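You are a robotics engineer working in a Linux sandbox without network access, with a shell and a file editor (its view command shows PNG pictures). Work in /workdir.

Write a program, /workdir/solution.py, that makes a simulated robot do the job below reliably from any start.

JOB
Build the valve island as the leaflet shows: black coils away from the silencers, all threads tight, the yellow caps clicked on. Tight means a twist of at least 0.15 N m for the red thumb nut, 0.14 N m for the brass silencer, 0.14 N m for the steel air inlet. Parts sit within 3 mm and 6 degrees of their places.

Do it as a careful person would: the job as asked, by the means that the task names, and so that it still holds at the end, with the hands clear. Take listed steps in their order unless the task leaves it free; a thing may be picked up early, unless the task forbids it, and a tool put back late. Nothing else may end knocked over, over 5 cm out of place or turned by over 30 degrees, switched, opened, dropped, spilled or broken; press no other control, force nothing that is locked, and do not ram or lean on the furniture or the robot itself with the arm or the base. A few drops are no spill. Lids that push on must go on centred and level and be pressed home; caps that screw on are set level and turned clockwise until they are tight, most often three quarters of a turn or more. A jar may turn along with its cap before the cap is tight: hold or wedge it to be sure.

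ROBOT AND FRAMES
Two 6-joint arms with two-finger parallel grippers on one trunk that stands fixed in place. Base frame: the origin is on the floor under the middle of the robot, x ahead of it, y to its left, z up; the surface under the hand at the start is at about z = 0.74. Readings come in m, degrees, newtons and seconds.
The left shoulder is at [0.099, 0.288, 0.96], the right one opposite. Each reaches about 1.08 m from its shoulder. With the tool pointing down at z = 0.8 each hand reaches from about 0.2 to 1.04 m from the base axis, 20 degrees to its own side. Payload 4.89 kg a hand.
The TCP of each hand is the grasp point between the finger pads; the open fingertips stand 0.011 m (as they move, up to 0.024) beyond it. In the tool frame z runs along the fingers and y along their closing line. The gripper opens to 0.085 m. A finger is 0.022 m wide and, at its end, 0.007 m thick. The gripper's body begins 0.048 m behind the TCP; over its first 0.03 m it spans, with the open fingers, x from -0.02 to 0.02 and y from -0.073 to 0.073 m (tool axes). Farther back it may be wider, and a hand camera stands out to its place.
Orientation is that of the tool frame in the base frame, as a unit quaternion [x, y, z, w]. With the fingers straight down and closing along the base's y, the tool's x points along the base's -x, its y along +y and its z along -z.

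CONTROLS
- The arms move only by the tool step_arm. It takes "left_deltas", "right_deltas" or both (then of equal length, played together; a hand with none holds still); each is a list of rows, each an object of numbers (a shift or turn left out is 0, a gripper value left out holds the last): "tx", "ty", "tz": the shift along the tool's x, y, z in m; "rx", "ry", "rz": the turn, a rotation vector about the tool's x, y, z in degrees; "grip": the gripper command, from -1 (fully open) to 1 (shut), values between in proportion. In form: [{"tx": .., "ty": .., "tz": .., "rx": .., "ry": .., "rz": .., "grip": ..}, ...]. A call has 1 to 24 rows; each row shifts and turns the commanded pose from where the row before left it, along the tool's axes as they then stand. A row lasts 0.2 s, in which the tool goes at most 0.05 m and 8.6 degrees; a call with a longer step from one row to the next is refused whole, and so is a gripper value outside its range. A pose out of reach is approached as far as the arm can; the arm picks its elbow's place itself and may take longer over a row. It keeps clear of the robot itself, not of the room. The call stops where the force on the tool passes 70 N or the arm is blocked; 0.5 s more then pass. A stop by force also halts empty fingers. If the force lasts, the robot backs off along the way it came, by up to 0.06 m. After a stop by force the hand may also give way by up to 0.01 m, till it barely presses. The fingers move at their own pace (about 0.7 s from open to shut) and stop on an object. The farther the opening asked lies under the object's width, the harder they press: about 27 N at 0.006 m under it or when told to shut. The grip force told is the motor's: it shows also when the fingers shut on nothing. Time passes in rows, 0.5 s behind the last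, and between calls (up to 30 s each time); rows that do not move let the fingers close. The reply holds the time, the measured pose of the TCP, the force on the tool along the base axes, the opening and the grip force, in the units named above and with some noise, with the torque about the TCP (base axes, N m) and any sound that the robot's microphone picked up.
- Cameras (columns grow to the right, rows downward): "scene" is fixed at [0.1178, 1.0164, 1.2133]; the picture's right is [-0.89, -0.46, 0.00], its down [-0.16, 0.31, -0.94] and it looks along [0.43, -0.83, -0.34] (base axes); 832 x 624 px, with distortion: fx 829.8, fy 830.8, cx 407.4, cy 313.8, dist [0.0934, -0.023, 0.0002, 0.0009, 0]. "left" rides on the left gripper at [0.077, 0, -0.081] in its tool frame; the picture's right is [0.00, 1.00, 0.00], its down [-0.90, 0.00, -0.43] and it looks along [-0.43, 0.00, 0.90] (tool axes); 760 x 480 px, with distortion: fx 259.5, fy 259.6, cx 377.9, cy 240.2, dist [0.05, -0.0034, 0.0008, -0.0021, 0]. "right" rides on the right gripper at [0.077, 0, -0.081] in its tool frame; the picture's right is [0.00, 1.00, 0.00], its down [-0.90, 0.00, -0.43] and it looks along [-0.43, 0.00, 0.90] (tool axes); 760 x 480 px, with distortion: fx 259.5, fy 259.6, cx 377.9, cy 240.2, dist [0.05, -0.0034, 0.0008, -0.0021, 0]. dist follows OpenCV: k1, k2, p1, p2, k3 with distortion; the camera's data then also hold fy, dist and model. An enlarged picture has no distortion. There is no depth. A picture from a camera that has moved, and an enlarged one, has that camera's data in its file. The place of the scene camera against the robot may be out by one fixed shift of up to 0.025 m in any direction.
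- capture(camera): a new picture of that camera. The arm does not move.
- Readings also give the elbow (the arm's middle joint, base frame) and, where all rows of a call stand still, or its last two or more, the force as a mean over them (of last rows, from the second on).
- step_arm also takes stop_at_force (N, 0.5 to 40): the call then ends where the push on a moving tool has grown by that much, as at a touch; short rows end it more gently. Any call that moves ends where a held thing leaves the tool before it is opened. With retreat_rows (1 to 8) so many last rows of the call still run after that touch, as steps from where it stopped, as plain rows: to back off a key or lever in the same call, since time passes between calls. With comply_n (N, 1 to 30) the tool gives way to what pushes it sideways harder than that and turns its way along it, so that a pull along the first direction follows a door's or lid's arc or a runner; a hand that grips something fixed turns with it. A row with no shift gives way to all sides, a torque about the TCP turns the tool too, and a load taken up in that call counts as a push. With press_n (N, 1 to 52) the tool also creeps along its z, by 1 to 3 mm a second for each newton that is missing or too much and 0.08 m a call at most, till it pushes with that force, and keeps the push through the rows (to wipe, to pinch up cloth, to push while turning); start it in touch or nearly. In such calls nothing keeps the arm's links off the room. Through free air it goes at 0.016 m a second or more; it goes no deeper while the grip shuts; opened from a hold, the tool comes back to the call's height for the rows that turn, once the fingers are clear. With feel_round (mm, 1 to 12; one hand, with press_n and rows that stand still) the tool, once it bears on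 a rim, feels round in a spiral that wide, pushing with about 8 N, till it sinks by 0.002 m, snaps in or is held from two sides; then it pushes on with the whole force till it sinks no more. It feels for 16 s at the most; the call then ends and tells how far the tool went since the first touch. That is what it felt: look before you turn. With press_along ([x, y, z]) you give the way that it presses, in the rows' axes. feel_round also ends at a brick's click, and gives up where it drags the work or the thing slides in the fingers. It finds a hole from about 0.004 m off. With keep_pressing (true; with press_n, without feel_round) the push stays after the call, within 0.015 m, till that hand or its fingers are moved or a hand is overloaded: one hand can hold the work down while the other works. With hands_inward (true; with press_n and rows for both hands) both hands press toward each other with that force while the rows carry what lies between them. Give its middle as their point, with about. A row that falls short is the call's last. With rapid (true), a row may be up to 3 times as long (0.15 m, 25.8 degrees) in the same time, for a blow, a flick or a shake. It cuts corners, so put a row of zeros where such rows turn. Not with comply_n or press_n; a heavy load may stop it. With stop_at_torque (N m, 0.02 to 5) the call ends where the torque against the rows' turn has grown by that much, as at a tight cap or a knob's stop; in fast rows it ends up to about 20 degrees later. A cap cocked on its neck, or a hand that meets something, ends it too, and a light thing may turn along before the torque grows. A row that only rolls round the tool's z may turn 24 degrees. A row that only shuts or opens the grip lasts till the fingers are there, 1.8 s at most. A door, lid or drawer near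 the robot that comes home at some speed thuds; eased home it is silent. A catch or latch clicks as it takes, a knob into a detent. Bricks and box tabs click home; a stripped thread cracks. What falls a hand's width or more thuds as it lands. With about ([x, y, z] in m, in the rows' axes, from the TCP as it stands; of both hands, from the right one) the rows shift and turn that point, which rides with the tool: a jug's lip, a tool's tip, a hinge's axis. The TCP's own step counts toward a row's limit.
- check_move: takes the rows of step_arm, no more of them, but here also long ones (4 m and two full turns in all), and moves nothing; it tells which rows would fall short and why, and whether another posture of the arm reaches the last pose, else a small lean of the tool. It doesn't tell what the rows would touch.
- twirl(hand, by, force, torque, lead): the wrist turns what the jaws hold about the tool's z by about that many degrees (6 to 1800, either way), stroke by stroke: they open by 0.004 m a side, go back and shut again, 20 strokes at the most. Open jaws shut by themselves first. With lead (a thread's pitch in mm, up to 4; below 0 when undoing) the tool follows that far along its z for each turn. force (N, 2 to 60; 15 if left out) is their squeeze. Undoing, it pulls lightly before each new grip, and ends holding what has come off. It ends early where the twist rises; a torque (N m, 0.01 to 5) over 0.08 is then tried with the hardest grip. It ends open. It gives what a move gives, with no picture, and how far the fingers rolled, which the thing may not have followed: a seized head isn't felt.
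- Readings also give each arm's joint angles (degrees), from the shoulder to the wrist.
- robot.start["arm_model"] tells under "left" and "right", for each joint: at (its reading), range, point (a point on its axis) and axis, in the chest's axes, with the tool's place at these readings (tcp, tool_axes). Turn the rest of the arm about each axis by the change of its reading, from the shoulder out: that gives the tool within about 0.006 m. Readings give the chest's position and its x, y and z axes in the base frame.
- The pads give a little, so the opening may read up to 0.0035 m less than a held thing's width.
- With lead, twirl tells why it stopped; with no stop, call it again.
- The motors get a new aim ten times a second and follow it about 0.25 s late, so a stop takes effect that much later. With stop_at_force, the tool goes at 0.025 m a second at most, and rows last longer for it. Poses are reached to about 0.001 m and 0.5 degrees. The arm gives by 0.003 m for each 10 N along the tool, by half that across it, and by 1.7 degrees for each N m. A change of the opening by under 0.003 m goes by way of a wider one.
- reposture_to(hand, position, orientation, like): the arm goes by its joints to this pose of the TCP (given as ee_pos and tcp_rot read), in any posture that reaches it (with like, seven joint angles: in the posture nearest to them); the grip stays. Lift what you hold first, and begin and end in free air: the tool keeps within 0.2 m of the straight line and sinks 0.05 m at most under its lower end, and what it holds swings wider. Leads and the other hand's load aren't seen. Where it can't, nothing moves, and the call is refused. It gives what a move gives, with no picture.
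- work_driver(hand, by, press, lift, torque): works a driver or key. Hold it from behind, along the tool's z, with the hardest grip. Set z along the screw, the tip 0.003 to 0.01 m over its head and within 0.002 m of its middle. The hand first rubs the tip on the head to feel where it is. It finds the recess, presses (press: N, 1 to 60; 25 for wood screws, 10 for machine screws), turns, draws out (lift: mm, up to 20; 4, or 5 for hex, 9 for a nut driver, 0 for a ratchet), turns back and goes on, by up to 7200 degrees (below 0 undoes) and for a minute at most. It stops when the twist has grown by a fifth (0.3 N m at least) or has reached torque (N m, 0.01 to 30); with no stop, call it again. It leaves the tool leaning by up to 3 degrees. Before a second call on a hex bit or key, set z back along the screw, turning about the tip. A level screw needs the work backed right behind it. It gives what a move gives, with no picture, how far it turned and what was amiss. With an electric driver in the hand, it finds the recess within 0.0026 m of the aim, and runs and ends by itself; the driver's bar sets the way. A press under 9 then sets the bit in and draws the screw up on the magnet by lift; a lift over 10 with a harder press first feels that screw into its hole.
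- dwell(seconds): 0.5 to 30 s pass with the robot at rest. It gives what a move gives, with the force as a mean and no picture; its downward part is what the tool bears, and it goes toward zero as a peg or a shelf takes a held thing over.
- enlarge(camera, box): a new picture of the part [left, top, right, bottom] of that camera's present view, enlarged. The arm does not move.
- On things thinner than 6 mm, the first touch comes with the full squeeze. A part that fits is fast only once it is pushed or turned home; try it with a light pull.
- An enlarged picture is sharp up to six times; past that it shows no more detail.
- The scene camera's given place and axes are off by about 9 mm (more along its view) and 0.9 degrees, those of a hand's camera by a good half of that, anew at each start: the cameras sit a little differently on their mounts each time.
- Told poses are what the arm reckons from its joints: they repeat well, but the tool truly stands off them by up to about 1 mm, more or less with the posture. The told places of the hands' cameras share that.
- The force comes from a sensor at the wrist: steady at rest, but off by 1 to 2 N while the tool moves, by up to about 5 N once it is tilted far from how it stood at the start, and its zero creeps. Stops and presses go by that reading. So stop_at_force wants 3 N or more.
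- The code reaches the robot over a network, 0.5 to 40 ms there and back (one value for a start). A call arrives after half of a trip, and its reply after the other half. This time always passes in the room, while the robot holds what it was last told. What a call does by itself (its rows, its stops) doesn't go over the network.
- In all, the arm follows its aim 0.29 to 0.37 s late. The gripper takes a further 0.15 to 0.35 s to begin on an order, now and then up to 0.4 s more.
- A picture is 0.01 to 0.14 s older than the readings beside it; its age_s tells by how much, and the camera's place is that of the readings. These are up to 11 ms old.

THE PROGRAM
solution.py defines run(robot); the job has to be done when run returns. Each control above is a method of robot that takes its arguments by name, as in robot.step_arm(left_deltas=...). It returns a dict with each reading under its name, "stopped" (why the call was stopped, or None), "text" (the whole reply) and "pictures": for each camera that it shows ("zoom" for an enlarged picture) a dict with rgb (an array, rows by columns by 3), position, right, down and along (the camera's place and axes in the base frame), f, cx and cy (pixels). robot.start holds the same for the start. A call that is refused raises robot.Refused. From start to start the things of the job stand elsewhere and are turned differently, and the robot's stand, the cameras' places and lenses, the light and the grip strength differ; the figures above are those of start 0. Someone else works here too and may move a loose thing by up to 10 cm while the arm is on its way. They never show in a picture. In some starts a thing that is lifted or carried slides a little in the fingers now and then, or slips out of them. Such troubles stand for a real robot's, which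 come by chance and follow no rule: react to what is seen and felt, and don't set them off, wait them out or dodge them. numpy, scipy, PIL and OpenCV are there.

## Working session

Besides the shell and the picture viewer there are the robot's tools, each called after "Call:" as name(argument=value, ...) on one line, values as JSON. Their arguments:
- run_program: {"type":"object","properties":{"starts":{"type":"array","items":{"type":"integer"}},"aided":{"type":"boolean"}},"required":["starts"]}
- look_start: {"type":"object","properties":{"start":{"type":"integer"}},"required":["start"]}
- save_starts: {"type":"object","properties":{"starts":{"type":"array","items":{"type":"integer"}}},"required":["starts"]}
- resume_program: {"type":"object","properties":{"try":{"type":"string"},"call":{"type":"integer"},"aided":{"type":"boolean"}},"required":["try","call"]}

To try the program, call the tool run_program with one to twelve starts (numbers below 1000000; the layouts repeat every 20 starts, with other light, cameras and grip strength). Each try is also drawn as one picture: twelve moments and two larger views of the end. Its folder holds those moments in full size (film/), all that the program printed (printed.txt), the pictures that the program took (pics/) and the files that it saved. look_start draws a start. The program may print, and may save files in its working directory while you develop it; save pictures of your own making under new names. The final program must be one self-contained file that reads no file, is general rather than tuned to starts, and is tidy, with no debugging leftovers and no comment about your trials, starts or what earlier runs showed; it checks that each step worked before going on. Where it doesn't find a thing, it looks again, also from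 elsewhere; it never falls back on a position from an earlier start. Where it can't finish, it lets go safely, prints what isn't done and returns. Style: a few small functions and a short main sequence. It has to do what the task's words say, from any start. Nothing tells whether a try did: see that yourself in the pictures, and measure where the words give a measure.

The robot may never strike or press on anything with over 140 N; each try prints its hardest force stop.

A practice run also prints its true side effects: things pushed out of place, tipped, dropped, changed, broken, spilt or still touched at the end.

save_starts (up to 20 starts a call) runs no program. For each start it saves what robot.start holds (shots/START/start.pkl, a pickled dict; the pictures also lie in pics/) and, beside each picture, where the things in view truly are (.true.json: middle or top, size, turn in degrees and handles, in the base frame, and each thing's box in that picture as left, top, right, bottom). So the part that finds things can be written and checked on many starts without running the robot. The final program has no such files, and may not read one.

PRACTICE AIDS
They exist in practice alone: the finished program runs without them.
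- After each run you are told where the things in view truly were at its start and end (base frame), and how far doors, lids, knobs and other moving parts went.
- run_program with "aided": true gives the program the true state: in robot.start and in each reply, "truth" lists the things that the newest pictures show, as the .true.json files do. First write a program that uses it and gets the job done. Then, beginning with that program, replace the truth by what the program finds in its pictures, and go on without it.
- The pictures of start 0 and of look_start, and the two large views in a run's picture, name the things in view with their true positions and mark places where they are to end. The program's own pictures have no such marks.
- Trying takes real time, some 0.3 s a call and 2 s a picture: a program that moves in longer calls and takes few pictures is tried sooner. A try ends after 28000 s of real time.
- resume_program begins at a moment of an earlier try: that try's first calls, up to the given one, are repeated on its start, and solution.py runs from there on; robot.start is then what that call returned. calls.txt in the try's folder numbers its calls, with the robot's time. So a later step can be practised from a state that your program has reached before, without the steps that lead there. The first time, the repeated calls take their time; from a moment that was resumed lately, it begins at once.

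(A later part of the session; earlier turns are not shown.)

View /workdir/view/t.png

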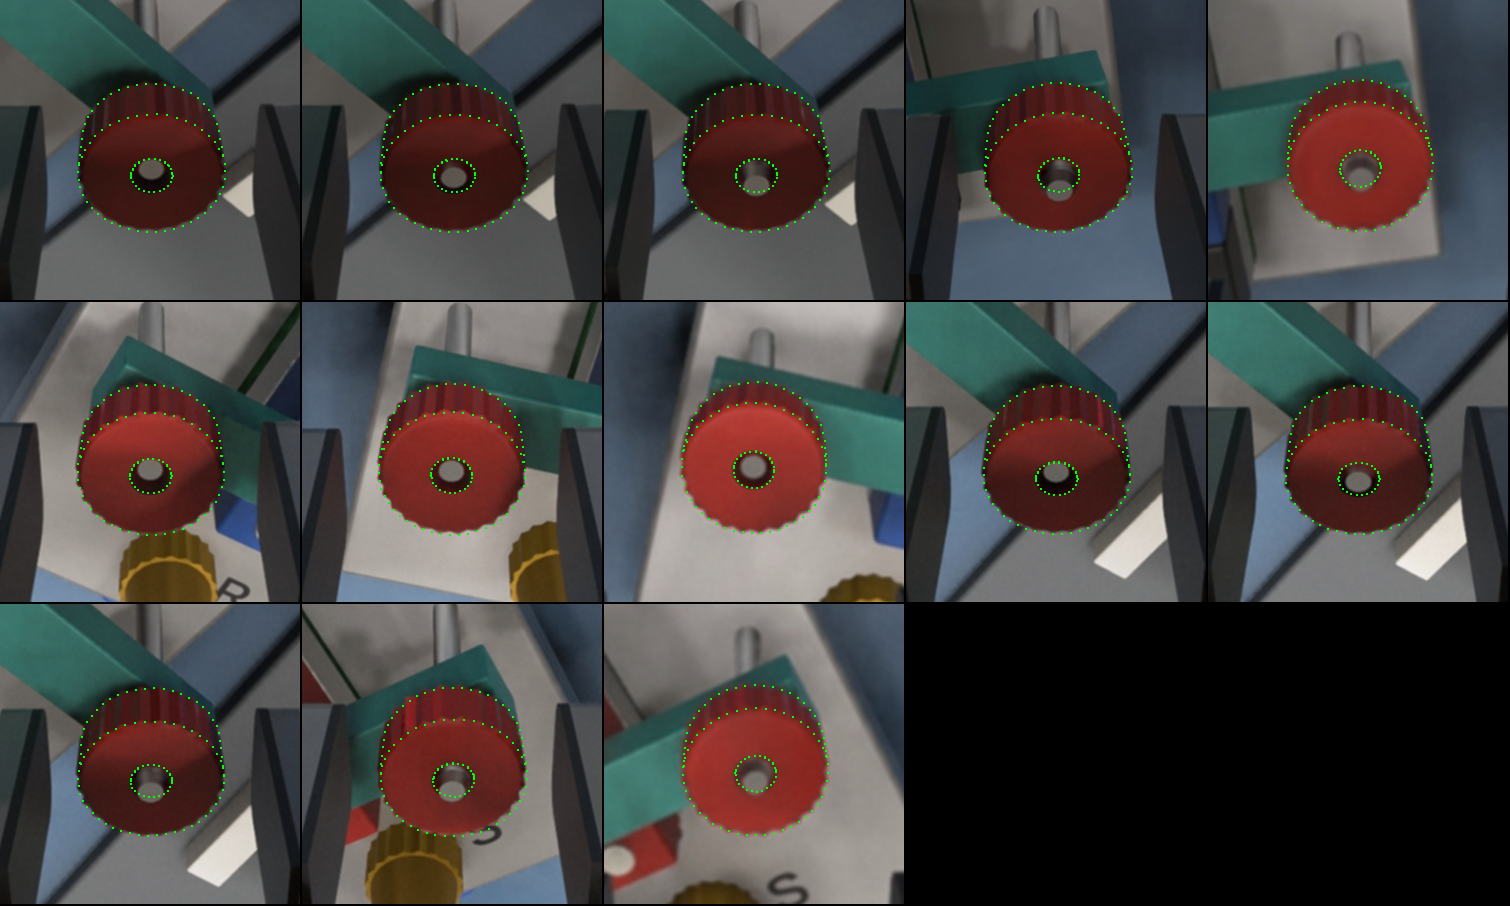

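```bash
cd /workdir && ls && wc -l src/*.py && cat build.sh && cat hook.py
```

```text
build.sh
calibs.pkl
col.py
core.py
cpl.py
dev.py
exp1.py
exp2.py
fitdim.py
geo.py
geo2.py
geo3.py
geo4.py
grip_view.py
hook.py
leaf.py
lib0.py
mkcal.py
mont.py
mos.py
pics
runs
shots
solution.py
src
start0
t1.py
t2.py
t3.py
t4.py
t5.py
t6.py
t7.py
t8.py
t9.py
tile.py
view
vv.py
  235 src/a_geometry.py
  161 src/b_parts.py
  256 src/c_vision.py
  146 src/d_hand.py
   83 src/e_bench.py
   97 src/f_survey.py
  109 src/g_grips.py
  223 src/h_steps.py
 1310 total
#!/bin/bash
# ./build.sh [dev files...]: core.py = src; solution.py = src + dev files
cd /workdir; cat src/[a-y]_*.py > core.py; cat core.py "$@" > solution.py


import pickle as _pk, time as _time
np.set_printoptions(precision=2, suppress=True, linewidth=170)
_print = print
_log = [None]
def note(*a):
    if not _log[0]: _log[0] = open('notes.txt', 'w')
    _print(*a, file=_log[0], flush=True)
def print(*a, **k):
    _print(*a, **k); note('!!', *a)
_look, _n = Hand.look, [0]
def _saving(self, *a, **k):
    v = _look(self, *a, **k); v.n = _n[0]; _n[0] += 1
    _pk.dump(dict(jpg=cv2.imencode('.jpg', v.rgb.clip(0,255).round().astype(np.uint8), [1, 98, cv2.IMWRITE_JPEG_SAMPLING_FACTOR, cv2.IMWRITE_JPEG_SAMPLING_FACTOR_444])[1], clear=cv2.imencode('.png', v.clear)[1], pose=v.pose, focal=v.focal, centre=v.centre, tool=v.tool, side=self.side, mount=self.mount, opening=self.told('opening'), clock=self.reading['clock'],
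        load=self.load and (self.load.kind.name, self.load.pose), bench=_B and _dump_bench(_B[0])), open(f'v{v.n:03d}.pkl', 'wb'))
    return v
Hand.look = _saving
_B = []
_binit = Bench.__init__
def _bi(self, m): _binit(self, m); _B[:] = [self]
Bench.__init__ = _bi
def _dump_bench(b):
    d = lambda ts: [(t.kind.name, t.pose, t.score) for t in ts if t]
    return dict(fixtures=d(b.fixtures), island=b.island.pose, sighted=d(b.sighted), mounted=d(b.mounted))
class Counting:
    def __init__(s, robot, n=0): s._r, s.n, s.start, s.Refused, s.clock = robot, n, robot.start, robot.Refused, 0; s.log = open('log.txt', 'w')
    def __getattr__(s, name):
        def call(**k):
            s.n += 1; r = getattr(s._r, name)(**k)
            side = k.get('hand') or ('left' if 'left_deltas' in k else 'right')
            if name != 'enlarge':
                rows = k.get(side + '_deltas', []); s.clock = r['clock']
                o = {a: b for a, b in k.items() if 'deltas' not in a and a != 'hand'}
                rest = ' '.join(l for l in r['text'].splitlines() if not l.startswith(('left', 'right', 'clock', 'chest')))[:330]
                s.log.write(f"{s.n} {r['clock']:.1f} {side[0]} {name} n={len(rows)} {o or ''} pos {np.array(r[side + '_ee_pos']) * 1e3} F {r[side + '_ft_force']} M {r[side + '_moment']} open {r[side + '_opening'] * 1e3:.1f} | {rest}\n")
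                if name == 'twirl' or 'sound' in rest or 'heard' in rest: note('   ', s.n, name, r[side + '_ee_pos'][2], rest)
            else: s.log.write(f'{s.n} picture v{_n[0]:03d}\n')
            s.log.flush()
            return r
        return call
def checkpoint(hands, bench, text=''):
    n = hands[0].robot.n
    _pk.dump(dict(n=n, bench=_dump_bench(bench), hands=[{k: (v and (v.kind.name, v.pose) if k == 'load' else {a: b for a, b in v.items() if a != 'pictures'} if k == 'reading' else {a: b for a, b in v.items() if a != 'rgb'} if k == 'lens' else v) for k, v in vars(h).items() if k != 'robot'} for h in hands]), open(f'cp{n}.pkl', 'wb'))
    note(f'== cp{n} t={hands[0].robot.clock:.0f} cpu={_time.process_time():.0f} v{_n[0]} {text}')
def _wrap(name):
    def deco(g):
        f = globals()[name]; globals()[name] = lambda *a, **k: g(f, *a, **k)
    return deco
@_wrap('run')
def _(f, robot):
    f(Counting(robot)); note('END')
@_wrap('mount')
def _(f, hands, bench, part):
    checkpoint(hands, bench, f'step {len(bench.mounted)} {part.kind.name}'); return f(hands, bench, part)
@_wrap('take')
def _(f, plan, bench):
    t = plan.thing
    note(f'take {plan.hand.side} v{_n[0] - 1} {t.middle * 1e3} t{tilt(t.pose):.0f} s{t.score:.2f} w{plan.width}/{plan.opening} slant {180 - tilt(plan.grip):.0f} {"" if plan.final else "STAGE"}')
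    return f(plan, bench)
@_wrap('aim')
def _(f, hand, bench, place):
    l0, i0 = hand.load, bench.island; r = f(hand, bench, place); l1, i1 = hand.load, bench.island
    note(f'aim v{_n[0] - 1} load {l1.score:.2f} {(l1.middle - l0.middle) * 1e3} pitch {np.degrees(l1.pose[0, 2] - l0.pose[0, 2]):.1f} island {i1.score:.2f} {(carry(i1.pose, place[:3, 3]) - carry(i0.pose, place[:3, 3]))[:2] * 1e3} {heading(i1.pose[:, 0]) - heading(i0.pose[:, 0]):.2f}')
    return r
```

```bash
cd /workdir && cat src/a_geometry.py src/b_parts.py
```

```text
"""Builds the valve island of the leaflet: fittings, gaskets, blocks, clamp bar, thumb nuts, signal caps.

Every thing is described by a few convex solids. The same description serves to find the thing in the
hand cameras' pictures, to fit its pose there, and to keep the gripper clear of it.
Poses are 4 x 4 matrices in metres; the shapes are written in millimetres.
"""
from dataclasses import dataclass, field
from functools import cached_property, lru_cache
from itertools import product

import cv2
import numpy as np
from numpy.linalg import inv, norm
from scipy.optimize import least_squares, linprog
from scipy.spatial import ConvexHull
from scipy.spatial.transform import Rotation

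MM = 0.001
TABLE = 0.74
UP = np.array([0.0, 0.0, 1.0])


# ---------------------------------------------------------------- poses

def frame(position=(0, 0, 0), axes=None):
    pose = np.eye(4)
    pose[:3, 3] = position
    if axes is not None:
        pose[:3, :3] = axes
    return pose


def shift(x=0.0, y=0.0, z=0.0):
    return frame((x, y, z))


def spin(vector):
    """Turn by a rotation vector in radians."""
    return frame(axes=cv2.Rodrigues(np.asarray(vector, float))[0])


def turn(x=0.0, y=0.0, z=0.0):
    """Turn by a rotation vector in degrees."""
    return spin(np.radians([x, y, z]))


def swing(old, new):
    """The smallest turn that takes one direction to another."""
    axis = np.cross(old, new)
    return spin(unit(axis) * np.arctan2(norm(axis), np.dot(old, new)))


def carry(pose, points):
    return np.asarray(points) @ pose[:3, :3].T + pose[:3, 3]


def unit(vectors):
    return vectors / (norm(vectors, axis=-1, keepdims=True) + 1e-12)


def heading(vector):
    return np.degrees(np.arctan2(vector[1], vector[0]))


def angle_between(first, second):
    return np.degrees(Rotation.from_matrix(first[:3, :3].T @ second[:3, :3]).magnitude())


def tilt(pose):
    return np.degrees(np.arccos(np.clip(pose[2, 2], -1, 1)))


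def apart(first, second):
    return norm(first[:3, 3] - second[:3, 3])


# ---------------------------------------------------------------- shapes

class Solid:
    """The convex hull of some points, in one paint."""

    def __init__(self, points, paint):
        self.points, self.paint = np.asarray(points, float), paint
        self.hull = ConvexHull(self.points)
        self.planes = np.unique(self.hull.equations.round(6), axis=0)
        self.middle = self.points.mean(0)
        self.radius = norm(self.points - self.middle, axis=1).max()

    def distance(self, points):
        """Negative inside; never more than the true distance."""
        return (points @ self.planes[:, :3].T + self.planes[:, 3]).max(1)

    def hides(self, eye, points):
        room = -(self.planes[:, :3] @ eye + self.planes[:, 3] + 0.2 * MM)
        rate = (points - eye) @ self.planes[:, :3].T + 1e-12
        enter = np.where(rate < 0, room / rate, 0).max(1)
        return enter < np.where(rate > 0, room / rate, 1).min(1).clip(max=1)

    @cached_property
    def edges(self):
        """Rows of point, direction, the two faces' normals and length, all along the edges."""
        normals, rows = self.hull.equations[:, :3], []
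        for face, k in product(range(len(normals)), range(3)):
            other = self.hull.neighbors[face, k]
            if other > face and normals[face] @ normals[other] < 0.9999:
                a, b = self.points[np.delete(self.hull.simplices[face], k)]
                count = int(np.ceil(norm(b - a) / (2.5 * MM)))
                rows += [[*(a + (b - a) * (i + 0.5) / count), *unit(b - a), *normals[face], *normals[other],
                          norm(b - a) / count] for i in range(count)]
        return np.array(rows)

    @cached_property
    def skin(self):
        """Rows of point and normal, strewn over the faces."""
        a, b, c = self.points[self.hull.simplices].transpose(1, 0, 2)
        areas = np.cumsum(norm(np.cross(b - a, c - a), axis=1) / 2)
        order = np.arange(int(areas[-1] / (3 * MM) ** 2) + 1) + 0.5
        face = np.searchsorted(areas, order / len(order) * areas[-1])
        u, v = np.sqrt(order * 0.7548777 % 1)[:, None], (order * 0.5698403 % 1)[:, None]
        points = a[face] * (1 - u) + b[face] * u * (1 - v) + c[face] * u * v
        return np.hstack([points, self.hull.equations[face, :3]])


def box(x, y, z, paint):
    return Solid(np.array(list(product(x, y, z))) * MM, paint)


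def lathe(profile, paint, x=0, y=0):
    """A round solid from (radius, height) pairs."""
    ring = np.exp(2j * np.pi * np.arange(24) / 24) * 1.004
    return Solid(np.array([(x + r * p.real, y + r * p.imag, z) for r, z in profile for p in ring]) * MM, paint)


def disc(radius, x, y, z, paint=None):
    """A round mark or the mouth of a hole."""
    return lathe([(radius, z - 0.05), (radius, z + 0.05)], paint, x, y)


class Model:
    """Solids that move as one; screens are other solids that may hide them."""

    def __init__(self, solids, screens=()):
        self.solids, self.screens = solids, screens
        self.points = np.vstack([s.points for s in solids])
        self.middle = (self.points.min(0) + self.points.max(0)) / 2
        self.radius = norm(self.points - self.middle, axis=1).max()

    @cached_property
    def edges(self):
        return np.vstack([s.edges for s in self.solids])

    @cached_property
    def skin(self):
        return np.vstack([s.skin for s in self.solids])

    @cached_property
    def paints(self):
        return np.concatenate([[s.paint or ""] * len(s.skin) for s in self.solids])

    @cached_property
    def cloud(self):
        return np.vstack([self.edges[:, :3], self.skin[:, :3]])

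    def distance(self, points):
        return np.min([solid.distance(points) for solid in self.solids], axis=0)

    def seen(self, eye, points):
        rays, seen = unit(points - eye), np.ones(len(points), bool)
        for solid in (*self.solids, *self.screens):
            if solid.hull.volume > (2 * MM) ** 3:
                towards = solid.middle - eye
                near = np.flatnonzero(towards @ towards - (rays @ towards) ** 2 < solid.radius ** 2)
                seen[near] &= ~solid.hides(eye, points[near])
        return seen

    def outline(self, pose, eye, most=900):
        """Points on the edges that show from eye, the direction across each, and the length each stands for."""
        eye = carry(inv(pose), eye)
        points, along, left, right, length = np.split(self.edges, [3, 6, 9, 12], axis=1)
        facing = ((eye - points) * left).sum(1) > 0, ((eye - points) * right).sum(1) > 0
        crease = (left * right).sum(1) < 0.75
        keep = np.flatnonzero((facing[0] != facing[1]) | (facing[0] & crease))
        keep = keep[::len(keep) // most + 1]
        keep = keep[self.seen(eye, points[keep])]
        across = np.cross(along[keep], unit(eye - points[keep]))
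        return carry(pose, points[keep]), unit(across) @ pose[:3, :3].T, length[keep, 0] * norm(across, axis=1)

    def faces(self, pose, eye, most=250):
        """Points on the painted faces that show from eye, their paints, and how squarely they show."""
        eye = carry(inv(pose), eye)
        facing = (unit(eye - self.skin[:, :3]) * self.skin[:, 3:]).sum(1)
        keep = np.flatnonzero((facing > 0.1) & (self.paints != ""))
        keep = keep[::len(keep) // most + 1]
        keep = keep[self.seen(eye, self.skin[keep, :3])]
        return carry(pose, self.skin[keep, :3]), self.paints[keep], facing[keep]


class Heights:
    """The height of whatever stands on each square millimetre of the table."""
    CORNER, SIZE = np.array([0.1, -0.9]), (1200, 1800)

    def __init__(self, things):
        self.maps = {0: np.full(self.SIZE, TABLE, np.float32)}
        for thing in things:
            for solid in thing.kind.solids:
                self.draw(solid, thing.pose)

    def draw(self, solid, pose):
        rows, columns = self.cells(carry(pose, solid.points))
        patch = np.s_[rows.min():rows.max() + 1, columns.min():columns.max() + 1]
        planes = solid.planes @ inv(pose) + (0, 0, 1e-9, -0.3 * MM)
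        levels = -((np.dstack(np.mgrid[patch]) * MM + self.CORNER) @ planes[:, :2].T + planes[:, 3]) / planes[:, 2]
        top, bottom = levels[..., planes[:, 2] > 0].min(2), levels[..., planes[:, 2] < 0].max(2)
        self.maps[0][patch] = np.maximum(self.maps[0][patch], np.where(top > bottom, top - 0.3 * MM, 0))

    def cells(self, points):
        return tuple(((points[:, :2] - self.CORNER) / MM).round().astype(int).clip(0, np.subtract(self.SIZE, 1)).T)

    def under(self, points, margin=0):
        """The greatest height within margin (mm) of each point."""
        if margin not in self.maps:
            shape = cv2.MORPH_ELLIPSE if margin < 6 else cv2.MORPH_RECT
            self.maps[margin] = cv2.dilate(self.maps[0], cv2.getStructuringElement(shape, (2 * margin + 1,) * 2))
        return self.maps[margin][self.cells(points)]

    def clear(self, points, margin, above=0.0):
        return (points[:, 2] > self.under(points, margin) + above).all()

    def settled(self, model, pose):
        """The pose after the model has sunk, or risen, to rest on what is under it."""
        middle, points = carry(pose, model.middle), carry(pose, model.cloud)
        points = points[points[:, 2] < points[:, 2].min() + 0.002]
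        levers = np.column_stack([points[:, :2] - middle[:2], np.ones(len(points))])
        x, y, z = linprog((0, 0, 1), -levers, points[:, 2] - self.under(points), bounds=[(-0.3, 0.3)] * 3).x
        return frame(middle + UP * z) @ spin((y, -x, 0)) @ frame(-middle) @ pose


# ---------------------------------------------------------------- the things of the job

@dataclass(eq=False)
class Kind:
    """A sort of thing. Its own frame has z up and the origin under its middle."""
    name: str
    solids: list
    paint: str                  # the colour that gives it away
    rests: tuple = ()           # turns into the ways it can lie, besides upright
    repeat: int = 360           # it looks the same after this turn about its z; 0 if it is round
    flips: bool = False         # top and bottom are alike
    holds: tuple = ()           # grips from above, best first: turn of the jaws, width, y and z of the fingertips
    core: float = 0             # height of the point that a slanting grip must cover
    entry: float = 0            # how far above its place it first meets its pins
    thread: float = 0           # how much of that way it has to be screwed

    def __post_init__(self):
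        self.model = Model(self.solids)

    def resting(self, rest):
        """The pose in which it lies that way, with its middle over the origin."""
        middle = carry(rest, self.model.middle)
        return shift(-middle[0], -middle[1], -carry(rest, self.model.points)[:, 2].min()) @ rest


@dataclass(eq=False)
class Thing:
    kind: Kind
    pose: np.ndarray
    score: float = 0.0

    @property
    def middle(self):
        return carry(self.pose, self.kind.model.middle)

    @property
    def cloud(self):
        return carry(self.pose, self.kind.model.cloud)

    @cached_property
    def solids(self):
        return [Solid(carry(self.pose, solid.points), solid.paint) for solid in self.kind.solids]

    def contains(self, point):
        return self.kind.model.distance(carry(inv(self.pose), [point]))[0] < 0.003


STATIONS = (-72, -36, 0, 36, 72)
STUDS, STUD_ROW = (-110, 110), -12
NIPPLES, NIPPLE_ROW = (-70, 0, 70), -74
COIL_PIN = 24
RIBS = (-100, -50, 0, 50, 100)
ON_A_SIDE = (turn(y=90), turn(y=-90), turn(y=180))
ROLLED = (turn(x=90), turn(x=180))


def block(name, paint, repeat, *solids):
    foot = [box((-9.7, 9.7), (-35.7, 35.7), (0, 12.6), "metal"), *[disc(3.2, 0, y, 0) for y in (-22, 22)]]
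    return Kind(name, [*solids, *foot], paint, ON_A_SIDE, repeat, core=15, entry=9,
                holds=((90, 72, 0, 12), (90, 72, 0, 19), (0, 20, 0, 23), (0, 20, 12, 23), (0, 20, -12, 23)))


def body(start, end, paint):
    return box((-9.7, 9.7), (start, end), (12.6, 29.7), paint)


def valve(name, paint):
    return block(name, paint, 360, body(-35.6, 11.8, paint), body(11.8, 35.6, "grey"),
                 disc(3.45, 0, -29, 31), lathe([(4, 29.7), (4, 37), (2.8, 39)], "metal", 0, COIL_PIN))


def all_round(width, *heights):
    return tuple((yaw, width, 0, z) for z in heights for yaw in range(0, 180, 15))


PORTS = Model([disc(3.35, x, y, 28) for x in STATIONS for y in (-11, 0, 11)])
MANIFOLD = Kind("manifold", [
    box((-123.5, 123.5), (-91.5, 43.5), (0, 28), "metal"), *PORTS.solids,
    *[lathe([(2.4, 28), (2.4, 40.8), (1.5, 42)], None, x, y) for x in STATIONS for y in (-22, 22)],
    *[lathe([(2.7, 28), (3, 68), (3, 88), (2, 89.5)], None, x, STUD_ROW) for x in STUDS],
    *[lathe([(4.75, 28), (4.75, 35), (4, 37)], "brass", x, NIPPLE_ROW) for x in NIPPLES],
    *[box((x - 4, x + 4), (-99, -92), (9, 19), None) for x in STATIONS]], "metal")
GASKET_MAT = Kind("gasket mat", [box((-110, 110), (-125, 125), (0, 8), "grey"),
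                                 *[box((-86, -24), (y - 6, y + 6), (8, 17), None) for y in RIBS]], "grey")
PEG_MAT = Kind("peg mat", [
    box((-130, 130), (-115, 115), (0, 8), "grey"),
    *[lathe([(2.4, 8), (2.4, 13.5), (1.5, 15)], None, x, y) for x in (-60, 0, 60) for y in (-35, 25, 85)]], "grey")
LEAFLET = Kind("leaflet", [Solid(np.array([(x, y, z) for x, z in ((0, 0), (144, 260), (170, 0))
                                           for y in (-210, 210)]) * MM, "paper")], "paper")
# Each fixture with the solids that it is known by, and the middle of the area where it may stand.
FIXTURES = ((GASKET_MAT, [GASKET_MAT.solids[0], *[box((-91, -19), (y - 10, y + 10), (17, 22), "green") for y in RIBS]],
             (0.7, 0.3, TABLE)),
            (PEG_MAT, PEG_MAT.solids, (0.7, -0.28, TABLE)),
            (LEAFLET, [box((0, 6), (-210, 210), (0, 0.5), "paper")], (0.9, 0.05, TABLE)))

GASKET = Kind("gasket", [box((-9.9, 9.9), (-35.9, 35.9), (0.2, 4.8), "green"),
                         *[disc(3.2, 0, y, z) for y in (-22, -11, 0, 11, 22) for z in (0.2, 4.8)]], "green", (), 180, True,
              core=4, entry=14, holds=tuple((0, 20, y, 0.5) for y in (0, 9, -9, 18, -18)))
RED_VALVE, BLUE_VALVE = valve("red valve", "red"), valve("blue valve", "blue")
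BLANK = block("blanking block", "grey", 180, body(-35.6, 35.6, "grey"))
BAR = Kind("clamp bar", [box((-6.85, 6.85), (-119.8, 119.8), (0.15, 11.85), "teal"),
                         *[disc(3.6, 0, y, z) for y in STUDS for z in (0.15, 11.85)]], "teal", (), 180, True,
           core=7, entry=26.5, holds=tuple((0, 14, y, z) for z in (2, 6) for y in (18, -18, 0, 36, -36)))
SILENCER = Kind("silencer", [lathe([(11, 11.2), (8, 31)], "brass"), lathe([(12.2, 0), (12.2, 11.2)], "brass"),
                             disc(5, 0, 0, 0)], "brass", ROLLED, 0, core=8, entry=9, thread=4.5, holds=all_round(24, 3, 6))
INLET = Kind("air inlet", [lathe([(8.5, 24.9), (8.5, 28.7)], "blue"), lathe([(12.1, 0), (12.1, 11.4)], "metal"),
                           lathe([(9, 11.4), (9, 24.9)], "metal"), disc(3.9, 0, 0, 28.7), disc(5, 0, 0, 0)],
             "blue", ROLLED, 0, core=8, entry=9, thread=4.5, holds=all_round(24, 3, 6))
NUT = Kind("thumb nut", [lathe([(11.7, 4), (11.7, 12.9)], "red"), lathe([(7, 0), (7, 4)], "red"),
                         disc(3.3, 0, 0, 12.9), disc(3.3, 0, 0, 0)],
           "red", (turn(x=25), turn(x=50), *ROLLED), 0, core=9, entry=14.5, thread=14, holds=all_round(24, 3, 7.5))
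CAP = Kind("signal cap", [lathe([(8.9, 0), (8.9, 19.7), (5, 21.8)], "yellow"), lathe([(5, 21.8), (4.2, 25)], "yellow"),
                          disc(4.2, 0, 0, 0)], "yellow", ROLLED, 0, core=11, entry=9, holds=all_round(18, 5, 10))
TELLTALES = {"green": [GASKET], "teal": [BAR], "red": [RED_VALVE, NUT], "blue": [BLUE_VALVE, INLET],
             "yellow": [SILENCER, CAP], "grey": [BLANK], "pale": [BLANK]}

# The leaflet's steps: each part with its place on the manifold.
JOB = [Thing(kind, shift(x * MM, y * MM, z * MM) @ turn(z=90 * (kind is BAR))) for kind, x, y, z in (
    *[(kind, x, NIPPLE_ROW, 28) for kind, x in zip((SILENCER, INLET, SILENCER), NIPPLES)],
    *[(GASKET, x, 0, 28) for x in STATIONS],
    *[(kind, x, 0, 33) for kind, x in zip((BLUE_VALVE, RED_VALVE, BLANK, BLUE_VALVE, RED_VALVE), STATIONS)],
    (BAR, 0, STUD_ROW, 63),
    *[(NUT, x, STUD_ROW, 75) for x in STUDS],
    *[(CAP, x, COIL_PIN, 63) for x in STATIONS if x])]


# ---------------------------------------------------------------- the gripper

WIDE_OPEN = 85
DOWN = turn(y=180)


def fingertip(opening):
    """How far the fingertips stand beyond the TCP at this opening."""
    return np.sqrt(0.0575 ** 2 - (opening / 2 - 0.0057) ** 2) - 0.033


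@lru_cache(maxsize=None)
def fingers(opening_mm):
    """Fingers, links and palm in the tool frame."""
    gap, tip = opening_mm / 2, fingertip(opening_mm * MM) / MM
    outlines = [(11, [(gap, tip), (gap + 7.5, tip), (gap + 7.5, tip - 38), (gap, tip - 38)]),
                (11, [(gap, tip - 6), (gap + 12, tip - 6), (gap + 14, tip - 9), (gap + 14, tip - 38), (gap, tip - 38)]),
                (14, [(gap, tip - 33), (gap + 14, tip - 33), (gap + 33, tip - 38), (gap + 33, tip - 50),
                      (66, -58), (66, -88), (10, -80)]),
                (20, [(gap, tip - 52), (gap + 12, tip - 52), (22, -80), (6, -80)]),
                (20, [(0, -48), (24, -48), (42, -75), (42, -92), (0, -92)])]
    return Model([Solid(np.array([(x, side * y, z) for x in (-half, half) for y, z in outline]) * MM, None)
                  for half, outline in outlines for side in (-1, 1)])


WRIST = Model([lathe([(38, -90), (45, -180), (62, -200), (62, -300)], None),
               box((30, 100), (-15, 15), (-118, -72), None), box((-55, -30), (-20, 20), (-116, -74), None)])


@lru_cache(maxsize=None)
def hand_cloud(opening_mm):
    jaws = fingers(opening_mm)
    return np.vstack([jaws.edges[:, :3], jaws.skin[::3, :3], WRIST.cloud[::12]])
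```

```bash
cd /workdir && cat src/h_steps.py
```

```text
# ---------------------------------------------------------------- finding and taking a part

def around(point, half, below=0.02, above=0.02):
    return point + np.array(list(product((-half, half), (-half, half), (-below, above))))


def inspect(hand, bench, spot, half, yaw=0.0):
    """Finds afresh what lies round the spot, from two pictures a little apart, and gives it."""
    heights = bench.heights()
    hand.jaws(WIDE_OPEN)
    for height, turned in product((0.07, 0.11, 0.15), (0, 45, -45, 90, -90, 180)):
        stand = hand.drawn_in(facing(spot + UP * (height + half / 2), yaw + turned))
        stands = [stand @ shift(y=np.copysign(0.07, (hand.base - stand[:3, 3]) @ stand[:3, 1])), stand]
        if all(hand.reaches(stand) and heights.clear(carry(stand, hand.cloud), 15, 0.02) for stand in stands):
            views = []
            for stand in stands:
                hand.travel(stand, heights)
                views.append(hand.look(around(spot, half)))
            return bench.update(views[::-1])
    raise Setback("no clear view")


def make_way(hands, hand):
    for other in hands:
        if other is not hand:
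            park(other)


def choose(hands, bench, part, attempt):
    """A plan for a part of this kind that has just been seen from near."""
    place = bench.island.pose @ part.pose
    if not any(thing.kind is part.kind for thing in bench.loose):
        for hand in hands:
            park(hand)
        bench.update([view for hand in hands for view in overview(hand, 0.04 * (-1) ** attempt)])
    things = [thing for thing in bench.loose if thing.kind is part.kind]
    if not things:
        raise Setback(f"no {part.kind.name} is to be seen")
    plan = best_plan(hands, things, place, bench)
    thing = plan.thing if plan else things[attempt % len(things)]
    hand = plan.hand if plan else min(hands, key=lambda hand: norm(hand.base - thing.middle))
    make_way(hands, hand)
    for half in (part.kind.model.radius + 0.035, part.kind.model.radius + 0.13):
        yaw = heading((thing.pose @ plan.grip)[:, 1]) - 90 if plan else 0
        things = [seen for seen in inspect(hand, bench, thing.middle, half, yaw) if seen.kind is part.kind]
        if things:
            plan = direct_plan([hand], things, place, bench) or best_plan(hands, things, place, bench)
            if not plan:
                raise Setback(f"no grip on the {part.kind.name} leaves room for the hand")
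            make_way(hands, plan.hand)
            return plan
    raise Setback(f"the {part.kind.name} is not where it was")


def take(plan, bench):
    hand, thing = plan.hand, plan.thing
    tool = thing.pose @ plan.grip
    hand.jaws(plan.opening)
    hand.travel(backed(tool, 0.04), bench.heights())
    if hand.move(tool, 0.003, settle=1, stop_at_force=6):
        raise Setback(f"the fingers met something at the {thing.kind.name}")
    hand.jaws(0)
    if not -4 < hand.told("opening") / MM - plan.width < 2.5:
        hand.jaws(plan.opening)
        raise Setback(f"the jaws missed the {thing.kind.name}")
    bench.sighted.remove(thing)
    hand.load = Thing(thing.kind, frame((inv(hand.pose) @ tool)[:3, 3] * (1, 0, 1)) @ inv(plan.grip))
    hand.go(backed(tool, 0.04))


def let_go(hand, spare):
    """Opens the jaws by so many millimetres and draws them back."""
    hand.jaws(hand.told("opening") / MM + spare)
    hand.move(backed(hand.pose, 0.05), 0.015)


def set_down(hand, bench, goal):
    kind, tool = hand.load.kind, goal @ inv(hand.load.pose)
    hand.travel(backed(tool, 0.03), bench.heights())
    hand.move(backed(tool, -0.003), 0.002, stop_at_force=4)
    bench.sighted.append(Thing(kind, goal, 1.0))
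    let_go(hand, 14)


def recover(hand, bench):
    """Leaves the hand empty and in free air, and notes where its load has gone."""
    if hand.holds():
        kind, grip, width = hand.load.kind, inv(hand.load.pose), round(hand.told("opening") / MM)
        goal = free_spot(hand, kind, grip, width, frame(axes=(hand.pose @ hand.load.pose)[:3, :3]), bench.heights(), hand.pose[1, 3])
        if goal is not None:
            return set_down(hand, bench, goal)
    if hand.load:
        fallen = Thing(hand.load.kind, hand.pose @ hand.load.pose)
        bench.sighted.append(Thing(fallen.kind, bench.floor().settled(fallen.kind.model, fallen.pose), 1.0))
        hand.load = None
    if hand.pose[2, 3] < 0.9:
        hand.move(hand.drawn_in(backed(hand.pose, 0.05)), 0.015)


# ---------------------------------------------------------------- mounting a part

IN_HAND = np.array([0.004, 0.0003, 0.002, 0.01, 0.15, 0.01])      # along and about the tool's axes


def refit_load(hand, view):
    """Finds how the load sits in the jaws, also if it has slid down or tipped."""
    kind, fits = hand.load.kind, []
    for down, tipped in product((0, 0.005, 0.01), (0, 12, -12)):
        pads = shift(z=fingertip(hand.told("opening")) - 0.005)
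        guess = view.tool @ shift(z=down) @ pads @ turn(y=tipped) @ inv(pads) @ hand.load.pose
        fits.append(fitted(Thing(kind, guess), [view], IN_HAND, 0.004, view.tool[:3, :3]))
        if fits[0].score > 0.72:
            break
    load = max(fits, key=lambda fit: fit.score + 0.03 * (fit is fits[0]))
    if load.score < 0.5:
        raise Setback(f"the {kind.name} sits badly in the jaws")
    hand.load = Thing(kind, inv(view.tool) @ load.pose, load.score)
    return load


def aim(hand, bench, place):
    """Sees the load and the island in one picture; gives the tool pose that brings the load to its place."""
    kind, goal = hand.load.kind, bench.island.pose @ place
    view = hand.look(np.vstack([carry(hand.pose, hand.load.cloud), carry(goal, kind.model.points),
                                around(goal[:3, 3], 0.05, 0.01, 0)]))
    load = refit_load(hand, view)
    screens = Thing(kind, inv(bench.island.pose) @ load.pose).solids
    bench.refit_island(view, screens)
    if bench.island.score < 0.4:
        return None
    if kind is CAP:
        valve = next(part for part in bench.mounted if part.contains(place[:3, 3] - 0.01 * UP))
        place = bench.refit_part(valve, view, FLAT, screens).pose @ shift(0, COIL_PIN * MM, 0.03)
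    goal = bench.island.pose @ place
    if not kind.repeat:
        goal[:3, :3] = (swing(load.pose[:3, 2], UP) @ load.pose)[:3, :3]
    return goal @ inv(hand.load.pose)


def insert(hand, bench, place):
    """Lowers the load onto its pins, or onto the start of its thread; gives the tool pose with the part home."""
    kind, hover = hand.load.kind, hand.load.kind.entry * MM + 0.02
    tool = bench.island.pose @ place @ inv(hand.load.pose)
    for aside in (0, 0, 0.001, -0.001, 0):
        hand.travel(hand.drawn_in(backed(tool, hover)), bench.heights())
        aimed = aim(hand, bench, place)
        if aimed is None:
            before, bench.island = bench.island.pose, find_island(hand, bench.island)
            tool = bench.island.pose @ inv(before) @ tool
            continue
        tool = aimed @ shift(aside)
        if tilt(tool) < (174 if kind.thread else 165) or not bench.floor().clear(carry(tool, hand_cloud(round(hand.told("opening") / MM))), 0, -0.002):
            raise Setback(f"the {kind.name} has slid too far in the jaws")
        hand.home_in(shift(z=kind.entry * MM + 0.002) @ tool)
        hand.move(shift(z=-0.004) @ tool, 0.0015, stop_at_force=8)
        if kind is CAP:
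            note('cap first', (hand.pose - tool)[:3, 3] * 1e3)
            hand.move(shift(z=-0.008) @ tool, 0.001, stop_at_force=25)
        note('left', (hand.pose - tool)[:3, 3] * 1e3)
        if (hand.pose - tool)[2, 3] < (kind.thread + 1.5) * MM:
            return tool
        hand.go(shift(z=kind.entry * MM + 0.01) @ tool)
    raise Setback(f"the {kind.name} does not go on")


def tighten(hand, kind):
    hand.load, left = None, kind.thread / 1.5 * 360 + 500
    while left > 20:
        hand.reading = hand.robot.twirl(hand=hand.side, by=min(left, 720), force=15, torque=0.22, lead=1.5)
        if kind is NUT:
            hand.look(around(hand.pose[:3, 3] - 0.02 * UP, 0.02))
        if hand.reading["stopped"]:
            return
        left -= max(hand.reading["fingers rolled"], 90)


def confirm(hand, bench, part):
    """Adds the part to the island if a picture shows it in its place."""
    place = bench.island.pose @ part.pose
    view = hand.look(np.vstack([carry(place, part.kind.model.points), around(place[:3, 3], 0.06, 0.01, 0)]))
    bench.refit_island(view, part.solids)
    seen = bench.refit_part(part, view, FLAT)
    note('confirm', round(bench.island.score, 2), round(seen.score, 2), (seen.middle - part.middle) * 1e3, angle_between(seen.pose, part.pose))
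    if seen.score < 0.45 or norm(seen.middle - part.middle) > 0.002:
        bench.sighted.append(Thing(part.kind, place, 1.0))
        raise Setback(f"the {part.kind.name} does not sit in its place")
    bench.add(seen)


def mount(hands, bench, part):
    """Brings a part to its place, by way of a free spot if it needs a new grip, and tries again after a setback."""
    for attempt in range(8):
        try:
            plan = choose(hands, bench, part, attempt)
            take(plan, bench)
            if not plan.final:
                set_down(plan.hand, bench, plan.goal)
                continue
            insert(plan.hand, bench, inv(bench.island.pose) @ plan.goal)
            if part.kind.thread:
                tighten(plan.hand, part.kind)
            let_go(plan.hand, 0 if part.kind.thread else 6)
            confirm(plan.hand, bench, part)
            return True
        except Setback as setback:
            print(f"Setback: {setback}.")
            for hand in hands:
                recover(hand, bench)
    return False


def run(robot):
    hands = [Hand(robot, "left"), Hand(robot, "right")]
    bench = survey(hands)
    for part in JOB:
        if not mount(hands, bench, part):
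            break
    for hand in hands:
        park(hand)
    for part in JOB[len(bench.mounted):]:
        print(f"Not done: {part.kind.name}.")
```

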